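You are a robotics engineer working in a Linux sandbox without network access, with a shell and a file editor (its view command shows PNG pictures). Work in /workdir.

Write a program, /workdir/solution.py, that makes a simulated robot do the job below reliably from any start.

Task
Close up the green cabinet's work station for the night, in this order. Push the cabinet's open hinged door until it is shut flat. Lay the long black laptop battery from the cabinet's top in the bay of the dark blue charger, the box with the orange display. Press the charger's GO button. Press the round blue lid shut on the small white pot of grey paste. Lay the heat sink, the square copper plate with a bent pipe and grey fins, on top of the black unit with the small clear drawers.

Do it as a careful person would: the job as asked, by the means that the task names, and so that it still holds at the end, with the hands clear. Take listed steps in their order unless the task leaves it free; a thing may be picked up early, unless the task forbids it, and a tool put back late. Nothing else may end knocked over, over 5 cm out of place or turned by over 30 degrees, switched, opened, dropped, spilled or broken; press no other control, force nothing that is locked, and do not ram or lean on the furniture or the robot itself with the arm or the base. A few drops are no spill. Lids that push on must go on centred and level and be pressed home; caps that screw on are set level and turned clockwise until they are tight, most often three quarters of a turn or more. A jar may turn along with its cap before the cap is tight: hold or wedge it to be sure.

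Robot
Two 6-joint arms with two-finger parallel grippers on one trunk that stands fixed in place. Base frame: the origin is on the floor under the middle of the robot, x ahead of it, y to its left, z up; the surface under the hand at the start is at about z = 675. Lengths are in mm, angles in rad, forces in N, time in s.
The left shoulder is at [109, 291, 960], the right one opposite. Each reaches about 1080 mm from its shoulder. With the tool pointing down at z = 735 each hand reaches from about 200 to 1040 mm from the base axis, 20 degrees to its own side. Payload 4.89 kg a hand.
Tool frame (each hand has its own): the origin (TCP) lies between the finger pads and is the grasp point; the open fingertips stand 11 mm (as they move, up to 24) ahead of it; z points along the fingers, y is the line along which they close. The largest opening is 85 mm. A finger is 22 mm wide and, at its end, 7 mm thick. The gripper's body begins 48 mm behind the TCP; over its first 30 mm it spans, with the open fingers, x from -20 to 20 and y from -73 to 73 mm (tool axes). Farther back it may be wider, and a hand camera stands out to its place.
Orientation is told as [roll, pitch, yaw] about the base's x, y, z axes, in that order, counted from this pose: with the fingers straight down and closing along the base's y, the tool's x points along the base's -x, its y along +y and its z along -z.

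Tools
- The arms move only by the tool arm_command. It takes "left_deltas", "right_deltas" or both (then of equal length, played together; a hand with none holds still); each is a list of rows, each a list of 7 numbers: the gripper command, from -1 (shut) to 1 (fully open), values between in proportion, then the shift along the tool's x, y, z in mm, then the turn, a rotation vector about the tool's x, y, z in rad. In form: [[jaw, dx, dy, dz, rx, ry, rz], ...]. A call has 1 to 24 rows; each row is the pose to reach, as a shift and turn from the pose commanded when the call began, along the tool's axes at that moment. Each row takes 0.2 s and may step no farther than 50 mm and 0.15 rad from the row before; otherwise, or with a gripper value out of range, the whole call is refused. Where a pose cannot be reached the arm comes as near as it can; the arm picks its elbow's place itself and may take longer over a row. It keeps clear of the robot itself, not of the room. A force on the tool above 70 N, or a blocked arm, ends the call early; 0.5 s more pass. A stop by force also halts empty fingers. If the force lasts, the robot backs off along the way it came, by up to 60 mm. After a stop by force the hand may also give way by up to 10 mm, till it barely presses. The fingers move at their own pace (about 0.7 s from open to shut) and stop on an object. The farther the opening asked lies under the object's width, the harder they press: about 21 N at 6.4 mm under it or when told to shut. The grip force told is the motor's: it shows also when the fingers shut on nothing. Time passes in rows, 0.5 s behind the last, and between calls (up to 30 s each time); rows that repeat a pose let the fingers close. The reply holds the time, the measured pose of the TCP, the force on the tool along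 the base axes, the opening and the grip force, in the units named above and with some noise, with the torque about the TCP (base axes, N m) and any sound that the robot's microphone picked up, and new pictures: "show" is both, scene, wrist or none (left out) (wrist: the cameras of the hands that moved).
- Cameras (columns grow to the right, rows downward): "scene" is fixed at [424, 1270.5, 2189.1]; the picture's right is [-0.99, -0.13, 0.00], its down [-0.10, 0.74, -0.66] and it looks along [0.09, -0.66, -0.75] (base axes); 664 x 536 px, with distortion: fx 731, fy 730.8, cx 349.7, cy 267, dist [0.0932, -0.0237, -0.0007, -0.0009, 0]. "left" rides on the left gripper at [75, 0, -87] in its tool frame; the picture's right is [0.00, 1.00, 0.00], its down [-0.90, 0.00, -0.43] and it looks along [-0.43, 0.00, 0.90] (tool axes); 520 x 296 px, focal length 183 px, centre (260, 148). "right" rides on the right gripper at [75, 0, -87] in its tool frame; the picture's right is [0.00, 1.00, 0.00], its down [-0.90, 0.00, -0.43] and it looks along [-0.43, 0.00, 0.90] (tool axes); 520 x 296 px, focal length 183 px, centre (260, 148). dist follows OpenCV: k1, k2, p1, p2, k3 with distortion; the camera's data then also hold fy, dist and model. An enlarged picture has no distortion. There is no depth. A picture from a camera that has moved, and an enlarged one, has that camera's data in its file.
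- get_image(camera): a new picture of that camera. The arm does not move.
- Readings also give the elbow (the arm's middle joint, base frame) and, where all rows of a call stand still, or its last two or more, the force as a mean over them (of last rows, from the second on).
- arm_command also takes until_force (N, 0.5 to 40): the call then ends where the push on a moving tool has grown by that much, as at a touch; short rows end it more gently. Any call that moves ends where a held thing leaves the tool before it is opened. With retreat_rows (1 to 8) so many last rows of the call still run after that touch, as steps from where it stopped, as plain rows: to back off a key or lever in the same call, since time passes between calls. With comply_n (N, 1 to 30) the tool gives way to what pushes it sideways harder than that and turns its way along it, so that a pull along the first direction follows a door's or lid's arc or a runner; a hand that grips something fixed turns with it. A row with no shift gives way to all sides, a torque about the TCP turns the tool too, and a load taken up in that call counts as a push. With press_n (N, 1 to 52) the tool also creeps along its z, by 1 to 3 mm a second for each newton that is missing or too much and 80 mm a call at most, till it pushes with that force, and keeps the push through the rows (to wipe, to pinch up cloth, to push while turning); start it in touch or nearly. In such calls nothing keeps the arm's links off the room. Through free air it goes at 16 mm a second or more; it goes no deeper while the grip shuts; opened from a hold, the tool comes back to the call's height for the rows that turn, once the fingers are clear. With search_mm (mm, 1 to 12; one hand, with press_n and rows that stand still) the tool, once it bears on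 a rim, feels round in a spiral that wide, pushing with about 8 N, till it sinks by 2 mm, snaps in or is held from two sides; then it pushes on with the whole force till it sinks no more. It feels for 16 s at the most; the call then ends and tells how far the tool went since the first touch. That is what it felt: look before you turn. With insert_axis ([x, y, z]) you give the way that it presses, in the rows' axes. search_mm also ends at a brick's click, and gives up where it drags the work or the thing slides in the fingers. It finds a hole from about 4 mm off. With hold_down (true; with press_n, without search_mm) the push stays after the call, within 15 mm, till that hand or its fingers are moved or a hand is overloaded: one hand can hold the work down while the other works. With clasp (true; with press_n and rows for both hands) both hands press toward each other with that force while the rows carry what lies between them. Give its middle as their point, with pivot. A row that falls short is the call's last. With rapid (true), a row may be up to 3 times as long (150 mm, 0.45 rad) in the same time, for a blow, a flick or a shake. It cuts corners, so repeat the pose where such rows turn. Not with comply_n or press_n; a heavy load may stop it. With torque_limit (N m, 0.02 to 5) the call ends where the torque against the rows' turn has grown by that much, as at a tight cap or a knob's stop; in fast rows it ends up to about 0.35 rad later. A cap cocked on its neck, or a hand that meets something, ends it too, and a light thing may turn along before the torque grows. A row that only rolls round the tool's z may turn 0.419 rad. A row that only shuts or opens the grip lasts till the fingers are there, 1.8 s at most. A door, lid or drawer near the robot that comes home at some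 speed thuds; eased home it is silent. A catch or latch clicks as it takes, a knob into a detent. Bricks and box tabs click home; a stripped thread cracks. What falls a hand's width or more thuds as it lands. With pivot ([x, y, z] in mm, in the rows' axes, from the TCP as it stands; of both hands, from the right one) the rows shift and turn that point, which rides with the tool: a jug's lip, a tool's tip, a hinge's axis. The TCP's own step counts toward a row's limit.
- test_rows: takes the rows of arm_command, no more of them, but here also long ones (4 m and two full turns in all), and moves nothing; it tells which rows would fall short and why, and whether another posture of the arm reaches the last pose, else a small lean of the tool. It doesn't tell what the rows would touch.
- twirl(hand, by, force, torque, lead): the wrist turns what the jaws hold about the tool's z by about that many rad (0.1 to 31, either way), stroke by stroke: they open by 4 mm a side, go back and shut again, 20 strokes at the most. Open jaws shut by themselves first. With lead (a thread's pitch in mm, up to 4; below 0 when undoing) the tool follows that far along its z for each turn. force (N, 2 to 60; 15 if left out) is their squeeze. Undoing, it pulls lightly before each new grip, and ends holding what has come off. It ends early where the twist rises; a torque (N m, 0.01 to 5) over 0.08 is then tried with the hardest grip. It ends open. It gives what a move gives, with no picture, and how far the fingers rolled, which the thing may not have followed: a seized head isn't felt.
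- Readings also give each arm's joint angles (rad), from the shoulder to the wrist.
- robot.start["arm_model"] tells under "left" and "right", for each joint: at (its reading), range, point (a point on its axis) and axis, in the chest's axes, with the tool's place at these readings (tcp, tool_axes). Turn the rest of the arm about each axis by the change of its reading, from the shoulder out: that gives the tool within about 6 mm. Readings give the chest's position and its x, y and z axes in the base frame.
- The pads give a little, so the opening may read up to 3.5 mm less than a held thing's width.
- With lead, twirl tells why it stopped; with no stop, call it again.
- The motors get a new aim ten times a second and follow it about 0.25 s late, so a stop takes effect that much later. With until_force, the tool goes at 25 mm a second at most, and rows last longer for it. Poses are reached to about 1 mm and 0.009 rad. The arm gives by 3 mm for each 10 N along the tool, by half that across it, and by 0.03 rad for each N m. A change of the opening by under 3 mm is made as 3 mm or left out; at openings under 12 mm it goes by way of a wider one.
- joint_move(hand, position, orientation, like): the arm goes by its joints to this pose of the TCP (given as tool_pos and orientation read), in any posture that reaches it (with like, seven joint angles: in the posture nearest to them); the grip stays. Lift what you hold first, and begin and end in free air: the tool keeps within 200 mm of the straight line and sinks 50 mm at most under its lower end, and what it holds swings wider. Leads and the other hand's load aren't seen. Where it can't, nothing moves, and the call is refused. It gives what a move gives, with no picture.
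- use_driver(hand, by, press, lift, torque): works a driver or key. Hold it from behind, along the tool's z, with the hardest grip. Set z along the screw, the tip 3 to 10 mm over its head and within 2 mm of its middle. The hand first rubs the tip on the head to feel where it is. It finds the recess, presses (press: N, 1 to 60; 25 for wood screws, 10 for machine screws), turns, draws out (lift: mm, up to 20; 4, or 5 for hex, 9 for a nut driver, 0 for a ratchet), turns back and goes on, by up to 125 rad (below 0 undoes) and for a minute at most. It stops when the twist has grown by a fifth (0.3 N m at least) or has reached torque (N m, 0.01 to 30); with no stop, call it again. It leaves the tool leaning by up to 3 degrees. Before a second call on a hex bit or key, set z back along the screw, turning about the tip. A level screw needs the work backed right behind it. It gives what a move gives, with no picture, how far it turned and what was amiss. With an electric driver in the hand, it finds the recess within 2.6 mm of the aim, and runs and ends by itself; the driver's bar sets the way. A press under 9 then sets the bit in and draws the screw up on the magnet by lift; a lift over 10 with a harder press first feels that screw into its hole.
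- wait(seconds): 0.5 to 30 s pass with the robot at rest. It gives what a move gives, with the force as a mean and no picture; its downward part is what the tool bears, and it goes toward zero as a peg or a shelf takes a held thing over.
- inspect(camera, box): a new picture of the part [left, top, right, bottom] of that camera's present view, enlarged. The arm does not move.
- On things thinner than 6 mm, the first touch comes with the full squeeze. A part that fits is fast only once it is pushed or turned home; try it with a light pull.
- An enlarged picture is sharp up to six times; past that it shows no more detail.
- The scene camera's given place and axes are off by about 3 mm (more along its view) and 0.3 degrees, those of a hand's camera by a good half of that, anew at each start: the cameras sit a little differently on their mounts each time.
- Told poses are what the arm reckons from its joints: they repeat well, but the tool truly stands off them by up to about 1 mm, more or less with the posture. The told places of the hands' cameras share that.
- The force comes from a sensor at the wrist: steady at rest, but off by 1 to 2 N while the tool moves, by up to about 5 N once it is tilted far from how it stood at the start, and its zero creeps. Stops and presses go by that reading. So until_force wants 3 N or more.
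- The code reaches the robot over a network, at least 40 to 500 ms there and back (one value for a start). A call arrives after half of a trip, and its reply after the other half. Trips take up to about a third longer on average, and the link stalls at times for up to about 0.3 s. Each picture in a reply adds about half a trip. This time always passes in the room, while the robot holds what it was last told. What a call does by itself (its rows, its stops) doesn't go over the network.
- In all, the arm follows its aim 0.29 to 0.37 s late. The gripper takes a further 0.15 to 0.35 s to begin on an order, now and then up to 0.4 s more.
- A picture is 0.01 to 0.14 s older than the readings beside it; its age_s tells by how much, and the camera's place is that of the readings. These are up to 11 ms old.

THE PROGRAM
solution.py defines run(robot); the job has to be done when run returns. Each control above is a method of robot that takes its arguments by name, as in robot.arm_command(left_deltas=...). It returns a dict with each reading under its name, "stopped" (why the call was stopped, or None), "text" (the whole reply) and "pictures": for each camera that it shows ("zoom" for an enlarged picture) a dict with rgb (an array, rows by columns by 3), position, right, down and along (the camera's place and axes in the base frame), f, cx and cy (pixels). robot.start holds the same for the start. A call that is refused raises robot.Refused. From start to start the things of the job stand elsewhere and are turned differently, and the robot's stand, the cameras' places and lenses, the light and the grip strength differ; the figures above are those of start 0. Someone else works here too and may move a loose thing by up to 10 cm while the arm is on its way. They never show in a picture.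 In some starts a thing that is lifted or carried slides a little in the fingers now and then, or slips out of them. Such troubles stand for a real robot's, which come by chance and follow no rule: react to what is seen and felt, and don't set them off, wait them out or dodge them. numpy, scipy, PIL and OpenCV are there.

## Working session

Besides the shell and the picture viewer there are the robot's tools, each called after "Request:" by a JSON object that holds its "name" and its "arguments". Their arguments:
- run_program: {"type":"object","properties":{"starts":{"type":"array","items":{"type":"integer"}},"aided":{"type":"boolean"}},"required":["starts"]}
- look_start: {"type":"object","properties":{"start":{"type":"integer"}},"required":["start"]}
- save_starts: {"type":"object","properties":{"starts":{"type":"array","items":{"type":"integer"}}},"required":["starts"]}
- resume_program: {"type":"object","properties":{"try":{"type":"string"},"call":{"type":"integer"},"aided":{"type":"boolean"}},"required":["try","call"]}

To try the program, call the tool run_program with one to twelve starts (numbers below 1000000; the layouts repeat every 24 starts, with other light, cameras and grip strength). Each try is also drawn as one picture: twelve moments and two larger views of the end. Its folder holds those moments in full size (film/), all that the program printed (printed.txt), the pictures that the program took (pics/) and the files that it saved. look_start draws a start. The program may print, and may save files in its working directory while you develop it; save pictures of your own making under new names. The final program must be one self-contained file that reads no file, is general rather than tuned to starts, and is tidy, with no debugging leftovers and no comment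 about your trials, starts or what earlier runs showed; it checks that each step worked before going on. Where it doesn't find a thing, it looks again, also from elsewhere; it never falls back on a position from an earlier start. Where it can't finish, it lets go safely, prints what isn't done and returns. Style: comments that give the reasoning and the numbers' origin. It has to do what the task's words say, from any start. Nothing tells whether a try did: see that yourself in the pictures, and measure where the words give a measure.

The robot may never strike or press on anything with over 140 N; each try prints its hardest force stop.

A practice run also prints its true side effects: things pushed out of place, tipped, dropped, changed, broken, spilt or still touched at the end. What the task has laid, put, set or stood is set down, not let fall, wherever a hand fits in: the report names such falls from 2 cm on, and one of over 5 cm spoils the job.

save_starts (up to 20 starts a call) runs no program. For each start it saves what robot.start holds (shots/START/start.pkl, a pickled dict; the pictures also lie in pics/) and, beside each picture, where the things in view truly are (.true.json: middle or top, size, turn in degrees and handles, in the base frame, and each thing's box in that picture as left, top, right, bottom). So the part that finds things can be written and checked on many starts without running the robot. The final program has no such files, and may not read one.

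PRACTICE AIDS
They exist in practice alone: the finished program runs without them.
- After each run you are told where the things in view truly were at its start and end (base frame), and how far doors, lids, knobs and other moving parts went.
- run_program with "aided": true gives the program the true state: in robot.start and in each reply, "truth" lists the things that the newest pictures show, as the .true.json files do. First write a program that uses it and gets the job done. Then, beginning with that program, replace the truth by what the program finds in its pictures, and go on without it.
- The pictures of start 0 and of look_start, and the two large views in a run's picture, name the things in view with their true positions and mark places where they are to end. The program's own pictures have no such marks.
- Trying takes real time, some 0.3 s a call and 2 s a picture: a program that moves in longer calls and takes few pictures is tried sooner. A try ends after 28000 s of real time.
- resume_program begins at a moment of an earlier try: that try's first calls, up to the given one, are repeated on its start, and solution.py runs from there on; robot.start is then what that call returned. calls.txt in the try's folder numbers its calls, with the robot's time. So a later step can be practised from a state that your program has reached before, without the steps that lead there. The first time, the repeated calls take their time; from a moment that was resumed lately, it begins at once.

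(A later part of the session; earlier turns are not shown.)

Request:
{"name": "run_program", "arguments": {"starts": [25,28,29,30,32,33,34,35,36,37,38,39], "aided": true}}

```text
start 25: the program ran to its end; ended at 181 s after 110 calls; force stops 0; side effects: none; picture: runs/015_start25/film.png
truly, at the start (base frame, mm): green cabinet left door middle [436.0, 243.0, 341.0], turned to 15.0 degrees (shut 0.0, open 100.0); high-capacity spare battery middle [811.0, -3.0, 686.0], turned 91.0 degrees; battery charger bay top [655.0, 50.0, 693.0], turned -90.0 degrees; charge button middle [606.0, -30.0, 707.0], slid to -0.0 (shut 0.0, open 2.0); thermal paste pot middle [731.0, 222.0, 685.0], turned -101.0 degrees; copper heat sink middle [950.0, 260.0, 680.0], turned 21.0 degrees; small parts cabinet top top [920.0, -140.0, 975.0], turned -90.0 degrees
truly, at the end (base frame, mm): green cabinet left door middle [485.0, 238.0, 341.0], turned to -0.0 degrees (shut 0.0, open 100.0); high-capacity spare battery middle [654.0, 54.0, 703.0], turned -90.0 degrees; battery charger bay top [655.0, 56.0, 693.0], turned -90.0 degrees; charge button middle [606.0, -24.0, 708.0], slid to -0.0 (shut 0.0, open 2.0); thermal paste pot middle [733.0, 222.0, 685.0], turned -101.0 degrees; copper heat sink middle [912.0, -22.0, 980.0], turned 0.0 degrees; small parts cabinet top top [920.0, -140.0, 975.0], turned -90.0 degrees; paste pot lid middle [733.0, 222.0, 693.0], turned -90.0 degrees; top left small parts cabinet drawer middle [915.0, 6.0, 923.0], slid to 0.0 (shut 0.0, open 125.0); plastic paste spreader middle [582.0, 265.0, 678.0], turned -10.0 degrees; battery charger middle [638.0, 56.0, 690.0], turned -90.0 degrees; second left small parts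 cabinet drawer middle [915.0, 6.0, 850.0], slid to 0.0 (shut 0.0, open 125.0); top second small parts cabinet drawer middle [915.0, -91.0, 923.0], slid to 0.0 (shut 0.0, open 125.0); battery charger plug middle [1044.0, 150.0, 860.0], turned -90.0 degrees
truly, parts that move: green cabinet left door turns from 0 (shut) to 100 (open) degrees: 15 at the start, -0 to 15 on the way, -0 at the end; charge button slides from 0 (shut) to 2 (open) mm: -0 at the start, -0 to 1.5 on the way, -0 at the end; top left small parts cabinet drawer slides from 0 (shut) to 125 (open) mm: 0 at the start, 0 to 0 on the way, 0 at the end; second left small parts cabinet drawer slides from 0 (shut) to 125 (open) mm: 0 at the start, 0 to 0 on the way, 0 at the end; top second small parts cabinet drawer slides from 0 (shut) to 125 (open) mm: 0 at the start, 0 to 0 on the way, 0 at the end; green cabinet right door turns from 0 (shut) to 100 (open) degrees: 0 at the start, 0 to 0 on the way, 0 at the end; third left small parts cabinet drawer slides from 0 (shut) to 125 (open) mm: 0 at the start, 0 to 0 on the way, 0 at the end; second second small parts cabinet drawer slides from 0 (shut) to 125 (open) mm: 0 at the start, 0 to 0 on the way, 0 at the end
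All done.

start 28: the program ran to its end; ended at 236 s after 135 calls; force stops 0; side effects: none; picture: runs/015_start28/film.png
truly, at the start (base frame, mm): green cabinet left door middle [436.0, 243.0, 341.0], turned to 15.0 degrees (shut 0.0, open 100.0); high-capacity spare battery middle [797.0, 33.0, 684.0], turned -114.0 degrees; battery charger bay top [654.0, 50.0, 693.0], turned -90.0 degrees; charge button middle [606.0, -30.0, 707.0], slid to -0.0 (shut 0.0, open 2.0); thermal paste pot middle [719.0, 228.0, 685.0], turned -47.0 degrees; copper heat sink middle [962.0, 266.0, 680.0], turned -59.0 degrees; small parts cabinet top top [920.0, -140.0, 975.0], turned -90.0 degrees
truly, at the end (base frame, mm): green cabinet left door middle [485.0, 238.0, 341.0], turned to -0.0 degrees (shut 0.0, open 100.0); high-capacity spare battery middle [797.0, 33.0, 684.0], turned -114.0 degrees; battery charger bay top [654.0, 50.0, 693.0], turned -90.0 degrees; charge button middle [606.0, -30.0, 707.0], slid to -0.0 (shut 0.0, open 2.0); thermal paste pot middle [719.0, 228.0, 685.0], turned -47.0 degrees; copper heat sink middle [962.0, 266.0, 680.0], turned -59.0 degrees; small parts cabinet top top [920.0, -140.0, 975.0], turned -90.0 degrees; battery charger middle [637.0, 50.0, 690.0], turned -90.0 degrees; wireless card middle [881.0, 5.0, 761.0], turned -90.0 degrees; plastic paste spreader middle [583.0, 264.0, 678.0], turned -10.0 degrees; laptop processor middle [876.0, -92.0, 761.0], turned -90.0 degrees; third left small parts cabinet drawer middle [915.0, 5.0, 777.0], slid to 0.0 (shut 0.0, open 125.0); microfibre cloth middle [640.0, -211.0, 678.0], its own corners [[476.0, -41.0, 678.0], [473.0, -364.0, 677.0], [796.0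, -373.0, 672.0], [782.0, -72.0, 696.0]], 100% lying open; second left small parts cabinet drawer middle [915.0, 5.0, 850.0], slid to 0.0 (shut 0.0, open 125.0); bottom left small parts cabinet drawer middle [915.0, 5.0, 704.0], slid to -0.0 (shut 0.0, open 125.0); two-gigabyte memory module middle [916.0, -12.0, 688.0], turned 0.0 degrees
truly, parts that move: green cabinet left door turns from 0 (shut) to 100 (open) degrees: 15 at the start, -0 to 15 on the way, -0 at the end; charge button slides from 0 (shut) to 2 (open) mm: -0 at the start, -0 to -0 on the way, -0 at the end; top left small parts cabinet drawer slides from 0 (shut) to 125 (open) mm: 0 at the start, 0 to 0 on the way, 0 at the end; second left small parts cabinet drawer slides from 0 (shut) to 125 (open) mm: 0 at the start, 0 to 0 on the way, 0 at the end; top second small parts cabinet drawer slides from 0 (shut) to 125 (open) mm: 0 at the start, 0 to 0 on the way, 0 at the end; green cabinet right door turns from 0 (shut) to 100 (open) degrees: 0 at the start, 0 to 0 on the way, 0 at the end; third left small parts cabinet drawer slides from 0 (shut) to 125 (open) mm: 0 at the start, 0 to 0 on the way, 0 at the end; second second small parts cabinet drawer slides from 0 (shut) to 125 (open) mm: 0 at the start, 0 to 0 on the way, 0 at the end
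lay the battery in the charger: the fingers didn't close on the battery
lay the battery in the charger: the fingers didn't close on the battery
lay the battery in the charger: the fingers didn't close on the battery
lay the battery in the charger: the fingers didn't close on the battery
lay the battery in the charger: the fingers didn't close on the battery
lay the battery in the charger: the fingers didn't close on the battery
lay the battery in the charger: the fingers didn't close on the battery
lay the battery in the charger: the fingers didn't close on the battery
Not done: lay the battery in the charger, press GO, press the lid on the pot, lay the heat sink on the unit, withdraw

start 29: the program ran to its end; ended at 209 s after 111 calls; force stops 0; side effects: none; picture: runs/015_start29/film.png
truly, at the start (base frame, mm): green cabinet left door middle [436.0, 293.0, 341.0], turned to 15.0 degrees (shut 0.0, open 100.0); high-capacity spare battery middle [797.0, 83.0, 684.0], turned -114.0 degrees; battery charger bay top [654.0, 100.0, 693.0], turned -90.0 degrees; charge button middle [606.0, 20.0, 707.0], slid to -0.0 (shut 0.0, open 2.0); thermal paste pot middle [682.0, 265.0, 685.0], turned 17.0 degrees; copper heat sink middle [859.0, 327.0, 680.0], turned -74.0 degrees; small parts cabinet top top [920.0, -90.0, 975.0], turned -90.0 degrees
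truly, at the end (base frame, mm): green cabinet left door middle [485.0, 288.0, 341.0], turned to -0.0 degrees (shut 0.0, open 100.0); high-capacity spare battery middle [653.0, 89.0, 703.0], turned -90.0 degrees; battery charger bay top [654.0, 90.0, 693.0], turned -90.0 degrees; charge button middle [606.0, 10.0, 707.0], slid to -0.0 (shut 0.0, open 2.0); thermal paste pot middle [681.0, 265.0, 685.0], turned 18.0 degrees; copper heat sink middle [929.0, 7.0, 980.0], turned -135.0 degrees; paste pot lid middle [681.0, 265.0, 693.0], turned -94.0 degrees; top left small parts cabinet drawer middle [915.0, 55.0, 923.0], slid to 0.0 (shut 0.0, open 125.0); plastic paste spreader middle [583.0, 314.0, 678.0], turned -10.0 degrees; second left small parts cabinet drawer middle [915.0, 55.0, 850.0], slid to 0.0 (shut 0.0, open 125.0); battery charger middle [637.0, 90.0, 690.0], turned -90.0 degrees; wireless card middle [881.0, 55.0, 761.0], turned -90.0 degrees; top second small parts cabinet drawer middle [915.0, -42.0, 923.0], slid to 0.0 (shut 0.0, open 125.0); battery charger plug middle [1044.0, 200.0, 860.0], turned -90.0 degrees; third left small parts cabinet drawer middle [915.0, 55.0, 777.0], slid to 0.0 (shut 0.0, open 125.0)
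truly, parts that move: green cabinet left door turns from 0 (shut) to 100 (open) degrees: 15 at the start, -0 to 15 on the way, -0 at the end; charge button slides from 0 (shut) to 2 (open) mm: -0 at the start, -0 to 1.5 on the way, -0 at the end; top left small parts cabinet drawer slides from 0 (shut) to 125 (open) mm: 0 at the start, 0 to 0 on the way, 0 at the end; second left small parts cabinet drawer slides from 0 (shut) to 125 (open) mm: 0 at the start, 0 to 0 on the way, 0 at the end; green cabinet right door turns from 0 (shut) to 100 (open) degrees: 0 at the start, 0 to 0 on the way, 0 at the end; top second small parts cabinet drawer slides from 0 (shut) to 125 (open) mm: 0 at the start, 0 to 0 on the way, 0 at the end; third left small parts cabinet drawer slides from 0 (shut) to 125 (open) mm: 0 at the start, 0 to 0 on the way, 0 at the end; second second small parts cabinet drawer slides from 0 (shut) to 125 (open) mm: 0 at the start, 0 to 0 on the way, 0 at the end
All done.

start 30: the program ran to its end; ended at 209 s after 112 calls; force stops 0; side effects: none; picture: runs/015_start30/film.png
truly, at the start (base frame, mm): green cabinet left door middle [436.0, 343.0, 341.0], turned to 15.0 degrees (shut 0.0, open 100.0); high-capacity spare battery middle [786.0, 119.0, 687.0], turned 71.0 degrees; battery charger bay top [655.0, 150.0, 693.0], turned -90.0 degrees; charge button middle [606.0, 70.0, 707.0], slid to -0.0 (shut 0.0, open 2.0); thermal paste pot middle [700.0, 350.0, 685.0], turned -90.0 degrees; copper heat sink middle [968.0, 364.0, 680.0], turned -106.0 degrees; small parts cabinet top top [920.0, -40.0, 975.0], turned -90.0 degrees
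truly, at the end (base frame, mm): green cabinet left door middle [485.0, 338.0, 341.0], turned to -0.0 degrees (shut 0.0, open 100.0); high-capacity spare battery middle [656.0, 153.0, 703.0], turned -90.0 degrees; battery charger bay top [655.0, 155.0, 693.0], turned -90.0 degrees; charge button middle [606.0, 75.0, 707.0], slid to -0.0 (shut 0.0, open 2.0); thermal paste pot middle [701.0, 350.0, 685.0], turned -90.0 degrees; copper heat sink middle [931.0, 24.0, 980.0], turned -134.0 degrees; paste pot lid middle [701.0, 350.0, 693.0], turned -90.0 degrees; top left small parts cabinet drawer middle [915.0, 105.0, 923.0], slid to 0.0 (shut 0.0, open 125.0); plastic paste spreader middle [583.0, 364.0, 678.0], turned -10.0 degrees; second left small parts cabinet drawer middle [915.0, 105.0, 850.0], slid to 0.0 (shut 0.0, open 125.0); battery charger middle [638.0, 155.0, 690.0], turned -90.0 degrees; wireless card middle [881.0, 105.0, 761.0], turned -90.0 degrees; top second small parts cabinet drawer middle [915.0, 8.0, 923.0], slid to 0.0 (shut 0.0, open 125.0); battery charger plug middle [1044.0, 250.0, 860.0], turned -90.0 degrees; third left small parts cabinet drawer middle [915.0, 105.0, 777.0], slid to 0.0 (shut 0.0, open 125.0); battery charger cord middle [911.0, 247.0, 703.0]
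truly, parts that move: green cabinet left door turns from 0 (shut) to 100 (open) degrees: 15 at the start, -0 to 15 on the way, -0 at the end; charge button slides from 0 (shut) to 2 (open) mm: -0 at the start, -0 to 1.5 on the way, -0 at the end; top left small parts cabinet drawer slides from 0 (shut) to 125 (open) mm: 0 at the start, 0 to 0 on the way, 0 at the end; second left small parts cabinet drawer slides from 0 (shut) to 125 (open) mm: 0 at the start, 0 to 0 on the way, 0 at the end; green cabinet right door turns from 0 (shut) to 100 (open) degrees: 0 at the start, 0 to 0 on the way, 0 at the end; top second small parts cabinet drawer slides from 0 (shut) to 125 (open) mm: 0 at the start, 0 to 0 on the way, 0 at the end; third left small parts cabinet drawer slides from 0 (shut) to 125 (open) mm: 0 at the start, 0 to 0 on the way, 0 at the end; second second small parts cabinet drawer slides from 0 (shut) to 125 (open) mm: 0 at the start, 0 to 0 on the way, 0 at the end
All done.

start 32: the program ran to its end; ended at 631 s after 384 calls; force stops 0; side effects: none; picture: runs/015_start32/film.png
truly, at the start (base frame, mm): green cabinet left door middle [436.0, 243.0, 341.0], turned to 15.0 degrees (shut 0.0, open 100.0); high-capacity spare battery middle [803.0, 39.0, 688.0], turned -85.0 degrees; battery charger bay top [655.0, 50.0, 693.0], turned -90.0 degrees; charge button middle [606.0, -30.0, 707.0], slid to -0.0 (shut 0.0, open 2.0); thermal paste pot middle [751.0, 219.0, 685.0], turned -177.0 degrees; copper heat sink middle [954.0, 262.0, 680.0], turned -15.0 degrees; small parts cabinet top top [920.0, -140.0, 975.0], turned -90.0 degrees
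truly, at the end (base frame, mm): green cabinet left door middle [485.0, 238.0, 341.0], turned to -0.0 degrees (shut 0.0, open 100.0); high-capacity spare battery middle [652.0, 127.0, 712.0], turned -91.0 degrees; battery charger bay top [653.0, 49.0, 693.0], turned -91.0 degrees; charge button middle [603.0, -30.0, 707.0], slid to -0.0 (shut 0.0, open 2.0); thermal paste pot middle [752.0, 218.0, 685.0], turned -177.0 degrees; copper heat sink middle [907.0, -23.0, 980.0], turned 1.0 degrees; small parts cabinet top top [920.0, -140.0, 975.0], turned -90.0 degrees; top left small parts cabinet drawer middle [915.0, 5.0, 923.0], slid to 0.0 (shut 0.0, open 125.0); paste pot lid middle [752.0, 218.0, 693.0], turned -90.0 degrees; plastic paste spreader middle [583.0, 264.0, 678.0], turned -10.0 degrees; battery charger middle [636.0, 50.0, 690.0], turned -91.0 degrees; second left small parts cabinet drawer middle [915.0, 5.0, 850.0], slid to 0.0 (shut 0.0, open 125.0); top second small parts cabinet drawer middle [915.0, -92.0, 923.0], slid to 0.0 (shut 0.0, open 125.0); battery charger plug middle [1044.0, 150.0, 860.0], turned -90.0 degrees; third left small parts cabinet drawer middle [915.0, 5.0, 777.0], slid to 0.0 (shut 0.0, open 125.0)
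truly, parts that move: green cabinet left door turns from 0 (shut) to 100 (open) degrees: 15 at the start, -0 to 15 on the way, -0 at the end; charge button slides from 0 (shut) to 2 (open) mm: -0 at the start, -0 to 1.4 on the way, -0 at the end; top left small parts cabinet drawer slides from 0 (shut) to 125 (open) mm: 0 at the start, 0 to 0 on the way, 0 at the end; second left small parts cabinet drawer slides from 0 (shut) to 125 (open) mm: 0 at the start, 0 to 0 on the way, 0 at the end; green cabinet right door turns from 0 (shut) to 100 (open) degrees: 0 at the start, 0 to 0 on the way, 0 at the end; top second small parts cabinet drawer slides from 0 (shut) to 125 (open) mm: 0 at the start, 0 to 0 on the way, 0 at the end; third left small parts cabinet drawer slides from 0 (shut) to 125 (open) mm: 0 at the start, 0 to 0 on the way, 0 at the end; second second small parts cabinet drawer slides from 0 (shut) to 125 (open) mm: 0 at the start, 0 to 0 on the way, 0 at the end
lay the battery in the charger: the battery doesn't go into the bay
lay the battery in the charger: the battery doesn't lie flat in the bay
lay the battery in the charger: the battery doesn't lie flat in the bay
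lay the battery in the charger: the fingers didn't close on the battery
lay the battery in the charger: the battery doesn't lie flat in the bay
All done.

start 33: the program ran to its end; ended at 247 s after 128 calls; force stops 0; side effects: none; picture: runs/015_start33/film.png
truly, at the start (base frame, mm): green cabinet left door middle [436.0, 243.0, 341.0], turned to 15.0 degrees (shut 0.0, open 100.0); high-capacity spare battery middle [797.0, 33.0, 684.0], turned -114.0 degrees; battery charger bay top [654.0, 50.0, 693.0], turned -90.0 degrees; charge button middle [606.0, -30.0, 707.0], slid to -0.0 (shut 0.0, open 2.0); thermal paste pot middle [700.0, 250.0, 685.0], turned -90.0 degrees; copper heat sink middle [958.0, 253.0, 680.0], turned 169.0 degrees; small parts cabinet top top [920.0, -140.0, 975.0], turned -90.0 degrees
truly, at the end (base frame, mm): green cabinet left door middle [485.0, 238.0, 341.0], turned to -0.0 degrees (shut 0.0, open 100.0); high-capacity spare battery middle [653.0, 39.0, 703.0], turned -90.0 degrees; battery charger bay top [654.0, 41.0, 693.0], turned -90.0 degrees; charge button middle [606.0, -40.0, 707.0], slid to -0.0 (shut 0.0, open 2.0); thermal paste pot middle [702.0, 250.0, 685.0], turned -90.0 degrees; copper heat sink middle [925.0, -76.0, 980.0], turned -135.0 degrees; small parts cabinet top top [920.0, -140.0, 975.0], turned -90.0 degrees; paste pot lid middle [702.0, 250.0, 693.0], turned -90.0 degrees; top left small parts cabinet drawer middle [915.0, 5.0, 923.0], slid to 0.0 (shut 0.0, open 125.0); plastic paste spreader middle [583.0, 264.0, 678.0], turned -10.0 degrees; second left small parts cabinet drawer middle [915.0, 5.0, 850.0], slid to 0.0 (shut 0.0, open 125.0); battery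 charger middle [637.0, 41.0, 690.0], turned -90.0 degrees; top second small parts cabinet drawer middle [915.0, -92.0, 923.0], slid to 0.0 (shut 0.0, open 125.0); battery charger plug middle [1044.0, 150.0, 860.0], turned -90.0 degrees
truly, parts that move: green cabinet left door turns from 0 (shut) to 100 (open) degrees: 15 at the start, -0 to 15 on the way, -0 at the end; charge button slides from 0 (shut) to 2 (open) mm: -0 at the start, -0 to 1.4 on the way, -0 at the end; top left small parts cabinet drawer slides from 0 (shut) to 125 (open) mm: 0 at the start, 0 to 0 on the way, 0 at the end; second left small parts cabinet drawer slides from 0 (shut) to 125 (open) mm: 0 at the start, 0 to 0 on the way, 0 at the end; top second small parts cabinet drawer slides from 0 (shut) to 125 (open) mm: 0 at the start, 0 to 0 on the way, 0 at the end; green cabinet right door turns from 0 (shut) to 100 (open) degrees: 0 at the start, 0 to 0 on the way, 0 at the end; third left small parts cabinet drawer slides from 0 (shut) to 125 (open) mm: 0 at the start, 0 to 0 on the way, 0 at the end; second second small parts cabinet drawer slides from 0 (shut) to 125 (open) mm: 0 at the start, 0 to 0 on the way, 0 at the end
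lay the battery in the charger: the battery isn't where it was
All done.

start 34: the program ran to its end; ended at 310 s after 188 calls; force stops 0; side effects: none; picture: runs/015_start34/film.png
truly, at the start (base frame, mm): green cabinet left door middle [436.0, 243.0, 341.0], turned to 15.0 degrees (shut 0.0, open 100.0); high-capacity spare battery middle [880.0, 98.0, 684.0], turned 6.0 degrees; battery charger bay top [655.0, 50.0, 693.0], turned -90.0 degrees; charge button middle [606.0, -30.0, 707.0], slid to -0.0 (shut 0.0, open 2.0); thermal paste pot middle [520.0, 186.0, 685.0], turned 60.0 degrees; copper heat sink middle [968.0, 261.0, 680.0], turned -68.0 degrees; small parts cabinet top top [920.0, -140.0, 975.0], turned -90.0 degrees
truly, at the end (base frame, mm): green cabinet left door middle [485.0, 238.0, 341.0], turned to -0.0 degrees (shut 0.0, open 100.0); high-capacity spare battery middle [656.0, 48.0, 703.0], turned -90.0 degrees; battery charger bay top [655.0, 48.0, 693.0], turned -90.0 degrees; charge button middle [606.0, -32.0, 707.0], slid to -0.0 (shut 0.0, open 2.0); thermal paste pot middle [521.0, 186.0, 685.0], turned 60.0 degrees; copper heat sink middle [909.0, -20.0, 980.0], turned 0.0 degrees; small parts cabinet top top [920.0, -140.0, 975.0], turned -90.0 degrees; top left small parts cabinet drawer middle [915.0, 5.0, 923.0], slid to 0.0 (shut 0.0, open 125.0); paste pot lid middle [521.0, 186.0, 693.0], turned -53.0 degrees; plastic paste spreader middle [583.0, 264.0, 678.0], turned -10.0 degrees; second left small parts cabinet drawer middle [915.0, 5.0, 850.0], slid to 0.0 (shut 0.0, open 125.0); battery charger middle [638.0, 48.0, 690.0], turned -90.0 degrees; top second small parts cabinet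 drawer middle [915.0, -92.0, 923.0], slid to 0.0 (shut 0.0, open 125.0); battery charger plug middle [1044.0, 150.0, 860.0], turned -90.0 degrees; third left small parts cabinet drawer middle [915.0, 5.0, 777.0], slid to 0.0 (shut 0.0, open 125.0); battery charger cord middle [910.0, 145.0, 703.0]
truly, parts that move: green cabinet left door turns from 0 (shut) to 100 (open) degrees: 15 at the start, -0 to 15 on the way, -0 at the end; charge button slides from 0 (shut) to 2 (open) mm: -0 at the start, -0 to 1.5 on the way, -0 at the end; top left small parts cabinet drawer slides from 0 (shut) to 125 (open) mm: 0 at the start, 0 to 0 on the way, 0 at the end; second left small parts cabinet drawer slides from 0 (shut) to 125 (open) mm: 0 at the start, 0 to 0 on the way, 0 at the end; top second small parts cabinet drawer slides from 0 (shut) to 125 (open) mm: 0 at the start, 0 to 0 on the way, 0 at the end; second second small parts cabinet drawer slides from 0 (shut) to 125 (open) mm: 0 at the start, 0 to 0 on the way, 0 at the end; top third small parts cabinet drawer slides from 0 (shut) to 125 (open) mm: 0 at the start, 0 to 0 on the way, 0 at the end; green cabinet right door turns from 0 (shut) to 100 (open) degrees: 0 at the start, 0 to 0 on the way, 0 at the end
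find the cabinet: the cabinet's edges aren't clear
find the cabinet: the cabinet's edges aren't clear
find the cabinet: the cabinet's edges aren't clear
find the cabinet: the cabinet's edges aren't clear
find the cabinet: the cabinet's edges aren't clear
lay the battery in the charger: the battery doesn't go into the bay
All done.

start 35: the program ran to its end; ended at 177 s after 108 calls; force stops 0; side effects: none; picture: runs/015_start35/film.png
truly, at the start (base frame, mm): green cabinet left door middle [436.0, 343.0, 341.0], turned to 15.0 degrees (shut 0.0, open 100.0); high-capacity spare battery middle [779.0, 116.0, 687.0], turned -96.0 degrees; battery charger bay top [655.0, 150.0, 693.0], turned -90.0 degrees; thermal paste pot middle [685.0, 318.0, 685.0], turned -53.0 degrees; copper heat sink middle [912.0, 371.0, 680.0], turned -100.0 degrees; small parts cabinet top top [920.0, -40.0, 975.0], turned -90.0 degrees
truly, at the end (base frame, mm): green cabinet left door middle [485.0, 338.0, 341.0], turned to -0.0 degrees (shut 0.0, open 100.0); high-capacity spare battery middle [652.0, 137.0, 703.0], turned -89.0 degrees; battery charger bay top [651.0, 138.0, 693.0], turned -90.0 degrees; charge button middle [602.0, 58.0, 707.0], slid to -0.0 (shut 0.0, open 2.0); thermal paste pot middle [686.0, 318.0, 685.0], turned -52.0 degrees; copper heat sink middle [931.0, 23.0, 980.0], turned -135.0 degrees; paste pot lid middle [686.0, 318.0, 693.0], turned -90.0 degrees; top left small parts cabinet drawer middle [915.0, 105.0, 923.0], slid to 0.0 (shut 0.0, open 125.0); plastic paste spreader middle [583.0, 364.0, 678.0], turned -10.0 degrees; second left small parts cabinet drawer middle [915.0, 105.0, 850.0], slid to 0.0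 (shut 0.0, open 125.0); battery charger middle [634.0, 138.0, 690.0], turned -90.0 degrees; wireless card middle [881.0, 105.0, 761.0], turned -90.0 degrees; top second small parts cabinet drawer middle [915.0, 8.0, 923.0], slid to 0.0 (shut 0.0, open 125.0); battery charger plug middle [1044.0, 250.0, 860.0], turned -90.0 degrees; third left small parts cabinet drawer middle [915.0, 105.0, 777.0], slid to 0.0 (shut 0.0, open 125.0); battery charger cord middle [906.0, 240.0, 703.0]
truly, parts that move: green cabinet left door turns from 0 (shut) to 100 (open) degrees: 15 at the start, -0 to 15 on the way, -0 at the end; top left small parts cabinet drawer slides from 0 (shut) to 125 (open) mm: 0 at the start, 0 to 0 on the way, 0 at the end; second left small parts cabinet drawer slides from 0 (shut) to 125 (open) mm: 0 at the start, 0 to 0 on the way, 0 at the end; charge button slides from 0 (shut) to 2 (open) mm: -0 at the start, -0 to 1.4 on the way, -0 at the end; top second small parts cabinet drawer slides from 0 (shut) to 125 (open) mm: 0 at the start, 0 to 0 on the way, 0 at the end; green cabinet right door turns from 0 (shut) to 100 (open) degrees: 0 at the start, 0 to 0 on the way, 0 at the end; third left small parts cabinet drawer slides from 0 (shut) to 125 (open) mm: 0 at the start, 0 to 0 on the way, 0 at the end; second second small parts cabinet drawer slides from 0 (shut) to 125 (open) mm: 0 at the start, 0 to 0 on the way, 0 at the end
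All done.

start 36: the program ran to its end; ended at 52 s after 65 calls; force stops 0; side effects: none; picture: runs/015_start36/film.png
truly, at the start (base frame, mm): green cabinet left door middle [436.0, 293.0, 341.0], turned to 15.0 degrees (shut 0.0, open 100.0); high-capacity spare battery middle [944.0, 142.0, 684.0], turned -5.0 degrees; battery charger bay top [655.0, 100.0, 693.0], turned -90.0 degrees; charge button middle [606.0, 20.0, 707.0], slid to -0.0 (shut 0.0, open 2.0); thermal paste pot middle [700.0, 300.0, 685.0], turned -90.0 degrees; copper heat sink middle [842.0, 308.0, 680.0], turned 8.0 degrees; small parts cabinet top top [920.0, -90.0, 975.0], turned -90.0 degrees
truly, at the end (base frame, mm): green cabinet left door middle [436.0, 293.0, 341.0], turned to 15.0 degrees (shut 0.0, open 100.0); high-capacity spare battery middle [944.0, 142.0, 684.0], turned -5.0 degrees; battery charger bay top [655.0, 100.0, 693.0], turned -90.0 degrees; charge button middle [606.0, 20.0, 707.0], slid to -0.0 (shut 0.0, open 2.0); thermal paste pot middle [700.0, 300.0, 685.0], turned -90.0 degrees; copper heat sink middle [842.0, 308.0, 680.0], turned 8.0 degrees; small parts cabinet top top [920.0, -90.0, 975.0], turned -90.0 degrees
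truly, parts that move: green cabinet left door turns from 0 (shut) to 100 (open) degrees: 15 at the start, 15 to 15 on the way, 15 at the end; charge button slides from 0 (shut) to 2 (open) mm: -0 at the start, -0 to -0 on the way, -0 at the end; top left small parts cabinet drawer slides from 0 (shut) to 125 (open) mm: 0 at the start, 0 to 0 on the way, 0 at the end; second left small parts cabinet drawer slides from 0 (shut) to 125 (open) mm: 0 at the start, 0 to 0 on the way, 0 at the end
find the cabinet: the drawer unit isn't in view
find the cabinet: the cabinet's edges aren't clear
find the cabinet: the cabinet's edges aren't clear
find the cabinet: the cabinet's edges aren't clear
find the cabinet: the cabinet's edges aren't clear
find the cabinet: the cabinet's edges aren't clear
find the cabinet: the cabinet's edges aren't clear
find the cabinet: the cabinet's edges aren't clear
Not done: find the cabinet, shut the door, lay the battery in the charger, press GO, press the lid on the pot, lay the heat sink on the unit, withdraw

start 37: the program ran to its end; ended at 225 s after 128 calls; force stops 0; side effects: none; picture: runs/015_start37/film.png
truly, at the start (base frame, mm): green cabinet left door middle [436.0, 343.0, 341.0], turned to 15.0 degrees (shut 0.0, open 100.0); high-capacity spare battery middle [797.0, 133.0, 684.0], turned -114.0 degrees; battery charger bay top [654.0, 150.0, 693.0], turned -90.0 degrees; charge button middle [606.0, 70.0, 707.0], slid to -0.0 (shut 0.0, open 2.0); thermal paste pot middle [705.0, 314.0, 685.0], turned 102.0 degrees; copper heat sink middle [830.0, 352.0, 680.0], turned -155.0 degrees; small parts cabinet top top [920.0, -40.0, 975.0], turned -90.0 degrees
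truly, at the end (base frame, mm): green cabinet left door middle [485.0, 338.0, 341.0], turned to -0.0 degrees (shut 0.0, open 100.0); high-capacity spare battery middle [653.0, 139.0, 703.0], turned -90.0 degrees; battery charger bay top [654.0, 141.0, 693.0], turned -90.0 degrees; charge button middle [605.0, 61.0, 707.0], slid to -0.0 (shut 0.0, open 2.0); thermal paste pot middle [707.0, 314.0, 685.0], turned 102.0 degrees; copper heat sink middle [933.0, 22.0, 980.0], turned -135.0 degrees; paste pot lid middle [707.0, 314.0, 693.0], turned -85.0 degrees; top left small parts cabinet drawer middle [915.0, 105.0, 923.0], slid to 0.0 (shut 0.0, open 125.0); plastic paste spreader middle [583.0, 364.0, 678.0], turned -10.0 degrees; second left small parts cabinet drawer middle [915.0, 105.0, 850.0], slid to 0.0 (shut 0.0, open 125.0); battery charger middle [637.0, 141.0, 690.0], turned -90.0 degrees; wireless card middle [881.0, 105.0, 761.0], turned -90.0 degrees; top second small parts cabinet drawer middle [915.0, 8.0, 923.0], slid to 0.0 (shut 0.0, open 125.0); battery charger plug middle [1044.0, 250.0, 860.0], turned -90.0 degrees; third left small parts cabinet drawer middle [915.0, 105.0, 777.0], slid to 0.0 (shut 0.0, open 125.0)
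truly, parts that move: green cabinet left door turns from 0 (shut) to 100 (open) degrees: 15 at the start, -0 to 15 on the way, -0 at the end; charge button slides from 0 (shut) to 2 (open) mm: -0 at the start, -0 to 1.4 on the way, -0 at the end; top left small parts cabinet drawer slides from 0 (shut) to 125 (open) mm: 0 at the start, 0 to 0 on the way, 0 at the end; second left small parts cabinet drawer slides from 0 (shut) to 125 (open) mm: 0 at the start, 0 to 0 on the way, 0 at the end; top second small parts cabinet drawer slides from 0 (shut) to 125 (open) mm: 0 at the start, 0 to 0 on the way, 0 at the end; green cabinet right door turns from 0 (shut) to 100 (open) degrees: 0 at the start, 0 to 0 on the way, 0 at the end; third left small parts cabinet drawer slides from 0 (shut) to 125 (open) mm: 0 at the start, 0 to 0 on the way, 0 at the end; second second small parts cabinet drawer slides from 0 (shut) to 125 (open) mm: 0 at the start, 0 to 0 on the way, 0 at the end
press the lid on the pot: the lid slipped out of the fingers
All done.

start 38: the program ran to its end; ended at 905 s after 568 calls; force stops 0; side effects: charger was pushed out of place; cloth was pushed out of place; picture: runs/015_start38/film.png
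truly, at the start (base frame, mm): green cabinet left door middle [436.0, 343.0, 341.0], turned to 15.0 degrees (shut 0.0, open 100.0); high-capacity spare battery middle [782.0, 99.0, 687.0], turned -84.0 degrees; battery charger bay top [655.0, 150.0, 693.0], turned -90.0 degrees; charge button middle [606.0, 70.0, 707.0], slid to -0.0 (shut 0.0, open 2.0); thermal paste pot middle [683.0, 324.0, 685.0], turned 19.0 degrees; copper heat sink middle [841.0, 365.0, 680.0], turned -171.0 degrees; small parts cabinet top top [920.0, -40.0, 975.0], turned -90.0 degrees
truly, at the end (base frame, mm): green cabinet left door middle [485.0, 338.0, 341.0], turned to -0.0 degrees (shut 0.0, open 100.0); high-capacity spare battery middle [648.0, 220.0, 710.0], turned -90.0 degrees; battery charger bay top [651.0, 220.0, 694.0], turned -90.0 degrees; charge button middle [602.0, 140.0, 709.0], slid to -0.0 (shut 0.0, open 2.0); thermal paste pot middle [683.0, 362.0, 685.0], turned 15.0 degrees; copper heat sink middle [841.0, 365.0, 680.0], turned -171.0 degrees; small parts cabinet top top [920.0, -40.0, 975.0], turned -90.0 degrees; battery charger middle [634.0, 220.0, 691.0], turned -90.0 degrees; plastic paste spreader middle [583.0, 364.0, 678.0], turned -10.0 degrees; paste pot lid middle [700.0, 420.0, 680.0], turned -90.0 degrees; second left small parts cabinet drawer middle [915.0, 105.0, 850.0], slid to 0.0 (shut 0.0, open 125.0); third left small parts cabinet drawer middle [915.0, 105.0, 777.0], slid to 0.0 (shut 0.0, open 125.0); battery charger cord middle [910.0, 273.0, 703.0]; microfibre cloth middle [641.0, -46.0, 678.0], its own corners [[473.0, 120.0, 678.0], [478.0, -204.0, 679.0], [800.0, -205.0, 678.0], [791.0, 118.0, 681.0]], 100% lying open; top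 left small parts cabinet drawer middle [915.0, 105.0, 923.0], slid to 0.0 (shut 0.0, open 125.0); bottom left small parts cabinet drawer middle [915.0, 105.0, 704.0], slid to 0.0 (shut 0.0, open 125.0)
truly, parts that move: green cabinet left door turns from 0 (shut) to 100 (open) degrees: 15 at the start, -0 to 15 on the way, -0 at the end; charge button slides from 0 (shut) to 2 (open) mm: -0 at the start, -0 to -0 on the way, -0 at the end; top left small parts cabinet drawer slides from 0 (shut) to 125 (open) mm: 0 at the start, 0 to 0 on the way, 0 at the end; second left small parts cabinet drawer slides from 0 (shut) to 125 (open) mm: 0 at the start, 0 to 0 on the way, 0 at the end; green cabinet right door turns from 0 (shut) to 100 (open) degrees: 0 at the start, 0 to 0 on the way, 0 at the end; top second small parts cabinet drawer slides from 0 (shut) to 125 (open) mm: 0 at the start, 0 to 0 on the way, 0 at the end; third left small parts cabinet drawer slides from 0 (shut) to 125 (open) mm: 0 at the start, 0 to 0 on the way, 0 at the end; second second small parts cabinet drawer slides from 0 (shut) to 125 (open) mm: 0 at the start, 0 to 0 on the way, 0 at the end
lay the battery in the charger: the battery doesn't lie flat in the bay
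lay the battery in the charger: the battery doesn't lie flat in the bay
lay the battery in the charger: the battery doesn't lie flat in the bay
lay the battery in the charger: the battery doesn't lie flat in the bay
lay the battery in the charger: the battery doesn't lie flat in the bay
lay the battery in the charger: the battery doesn't lie flat in the bay
lay the battery in the charger: the battery doesn't lie flat in the bay
lay the battery in the charger: the battery doesn't lie flat in the bay
Not done: lay the battery in the charger, press GO, press the lid on the pot, lay the heat sink on the unit, withdraw

start 39: the program ran to its end; ended at 78 s after 64 calls; force stops 0; side effects: none; picture: runs/015_start39/film.png
truly, at the start (base frame, mm): green cabinet left door middle [436.0, 343.0, 341.0], turned to 15.0 degrees (shut 0.0, open 100.0); high-capacity spare battery middle [763.0, 96.0, 687.0], turned 90.0 degrees; battery charger bay top [655.0, 150.0, 693.0], turned -90.0 degrees; charge button middle [606.0, 70.0, 707.0], slid to -0.0 (shut 0.0, open 2.0); thermal paste pot middle [805.0, 348.0, 685.0], turned 111.0 degrees; copper heat sink middle [971.0, 364.0, 680.0], turned -56.0 degrees; small parts cabinet top top [920.0, -40.0, 975.0], turned -90.0 degrees
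truly, at the end (base frame, mm): green cabinet left door middle [436.0, 343.0, 341.0], turned to 15.0 degrees (shut 0.0, open 100.0); high-capacity spare battery middle [763.0, 96.0, 687.0], turned 90.0 degrees; battery charger bay top [655.0, 150.0, 693.0], turned -90.0 degrees; charge button middle [606.0, 70.0, 707.0], slid to -0.0 (shut 0.0, open 2.0); thermal paste pot middle [805.0, 348.0, 685.0], turned 111.0 degrees; copper heat sink middle [971.0, 364.0, 680.0], turned -56.0 degrees; small parts cabinet top top [920.0, -40.0, 975.0], turned -90.0 degrees
truly, parts that move: green cabinet left door turns from 0 (shut) to 100 (open) degrees: 15 at the start, 15 to 15 on the way, 15 at the end; charge button slides from 0 (shut) to 2 (open) mm: -0 at the start, -0 to -0 on the way, -0 at the end; top left small parts cabinet drawer slides from 0 (shut) to 125 (open) mm: 0 at the start, 0 to 0 on the way, 0 at the end
find the cabinet: the cabinet's edges aren't clear
find the cabinet: the cabinet's edges aren't clear
find the cabinet: the cabinet's edges aren't clear
find the cabinet: the cabinet's edges aren't clear
find the cabinet: the cabinet's edges aren't clear
find the cabinet: the cabinet's edges aren't clear
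find the cabinet: the cabinet's edges aren't clear
find the cabinet: the cabinet's edges aren't clear
Not done: find the cabinet, shut the door, lay the battery in the charger, press GO, press the lid on the pot, lay the heat sink on the unit, withdraw
```

```bash
cd /workdir && for s in 34 36 39; do grep -E "search|fit|!!" runs/015_start$s/log.txt | head -9 | cut -c1-110; done; for r in runs/015* runs/014*; do echo $r $(grep -E "search cabinet|fit cabinet|fit drawer" $r/log.txt | tail -3 | sed -E 's/ +(search|fit) (cabinet|drawer unit)//; s/675.0 0.0 0.0//' ); done; python dev/show.py /tmp/a.png 3 0.85 runs/015_start34/p005.pkl runs/015_start34/p007.pkl runs/015_start36/p005.pkl runs/015_start36/p007.pkl runs/015_start39/p005.pkl runs/015_start39/p007.pkl
```

```text
      search cabinet [758.0 52.0 675.0 0.0 0.0 0.0] 
      fit cabinet None 
!! find the cabinet: the cabinet's edges aren't clear
      search cabinet [750.0 52.0 675.0 0.0 0.0 0.0] 
      fit cabinet None 
!! find the cabinet: the cabinet's edges aren't clear
      search cabinet [750.0 52.0 675.0 0.0 0.0 0.0] 
      fit cabinet None 
!! find the cabinet: the cabinet's edges aren't clear
      search cabinet [742.0 108.0 675.0 0.0 0.0 -3.0] 
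      fit cabinet [762.5 100.6 674.8 -0.1 0.1 0.2] 
      search drawer unit [927.5 -38.9 675.0 0.0 0.0 0.2] 
      fit drawer unit None 
!! find the cabinet: the drawer unit isn't in view
      search cabinet [686.0 148.0 675.0 0.0 0.0 -12.0] 
      fit cabinet None 
!! find the cabinet: the cabinet's edges aren't clear
      search cabinet [686.0 148.0 675.0 0.0 0.0 -12.0] 
      search cabinet [694.0 204.0 675.0 0.0 0.0 -12.0] 
      fit cabinet None 
!! find the cabinet: the cabinet's edges aren't clear
      search cabinet [686.0 196.0 675.0 0.0 0.0 -12.0] 
      fit cabinet None 
!! find the cabinet: the cabinet's edges aren't clear
      search cabinet [686.0 196.0 675.0 0.0 0.0 -12.0] 
      fit cabinet None 
!! find the cabinet: the cabinet's edges aren't clear
runs/015_start25 [758.0 52.0 0.0] [761.6 50.9 674.7 -0.1 0.1 0.2] [920.2 -139.3 673.8 0.3 0.1 -0.1]
runs/015_start28 [758.0 52.0 0.0] [765.4 47.5 674.9 -0.1 0.1 0.4] [922.0 -142.6 674.4 -0.0 0.1 0.3]
runs/015_start29 [742.0 100.0 0.0] [764.4 99.5 674.7 -0.1 0.1 0.1] [921.6 -93.3 675.0 -0.1 0.0 -0.2]
runs/015_start30 [742.0 164.0 -3.0] [767.8 149.0 674.7 -0.0 0.1 0.3] [925.4 -42.4 674.1 0.2 -0.0 0.2]
runs/015_start32 [742.0 52.0 0.0] [761.0 46.5 674.7 -0.1 0.2 -0.0] [917.6 -144.1 674.7 0.0 -0.0 -0.1]
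runs/015_start33 [750.0 52.0 0.0] [760.6 52.4 674.7 -0.1 0.1 0.2] [918.4 -138.1 673.3 0.4 0.1 0.1]
runs/015_start34 [750.0 52.0 0.0] [767.0 47.1 674.8 -0.1 0.1 -0.1] [922.8 -138.3 674.5 0.2 0.1 0.5]
runs/015_start35 [750.0 148.0 0.0] [766.8 147.7 674.7 -0.1 0.1 -0.0] [924.7 -43.7 674.9 -0.0 -0.1 -0.2]
runs/015_start36 None [686.0 148.0 -12.0] None
runs/015_start37 [758.0 148.0 0.0] [765.5 147.6 674.8 -0.1 0.1 0.3] [923.2 -42.9 674.6 -0.0 0.1 0.0]
runs/015_start38 [734.0 164.0 -3.0] [760.7 150.3 674.8 -0.1 0.1 0.4] [918.7 -42.3 674.1 0.1 0.1 0.4]
runs/015_start39 None [686.0 196.0 -12.0] None
runs/014_start0 [758.0 156.0 0.0] [765.3 151.2 674.8 -0.0 0.1 0.5] [923.2 -38.3 673.1 0.5 0.2 0.6]
runs/014_start1 [758.0 44.0 0.0] [765.6 47.3 674.8 -0.1 0.2 0.0] [923.4 -144.0 676.0 -0.2 -0.1 -0.6]
runs/014_start3 [742.0 156.0 0.0] [764.4 152.4 674.8 -0.0 0.0 0.3] [923.5 -36.9 673.2 0.5 0.1 -0.2]
runs/014_start7 [766.0 148.0 0.0] [769.1 151.2 674.7 -0.1 0.1 0.3] [928.0 -39.9 673.9 0.3 -0.1 0.1]
```

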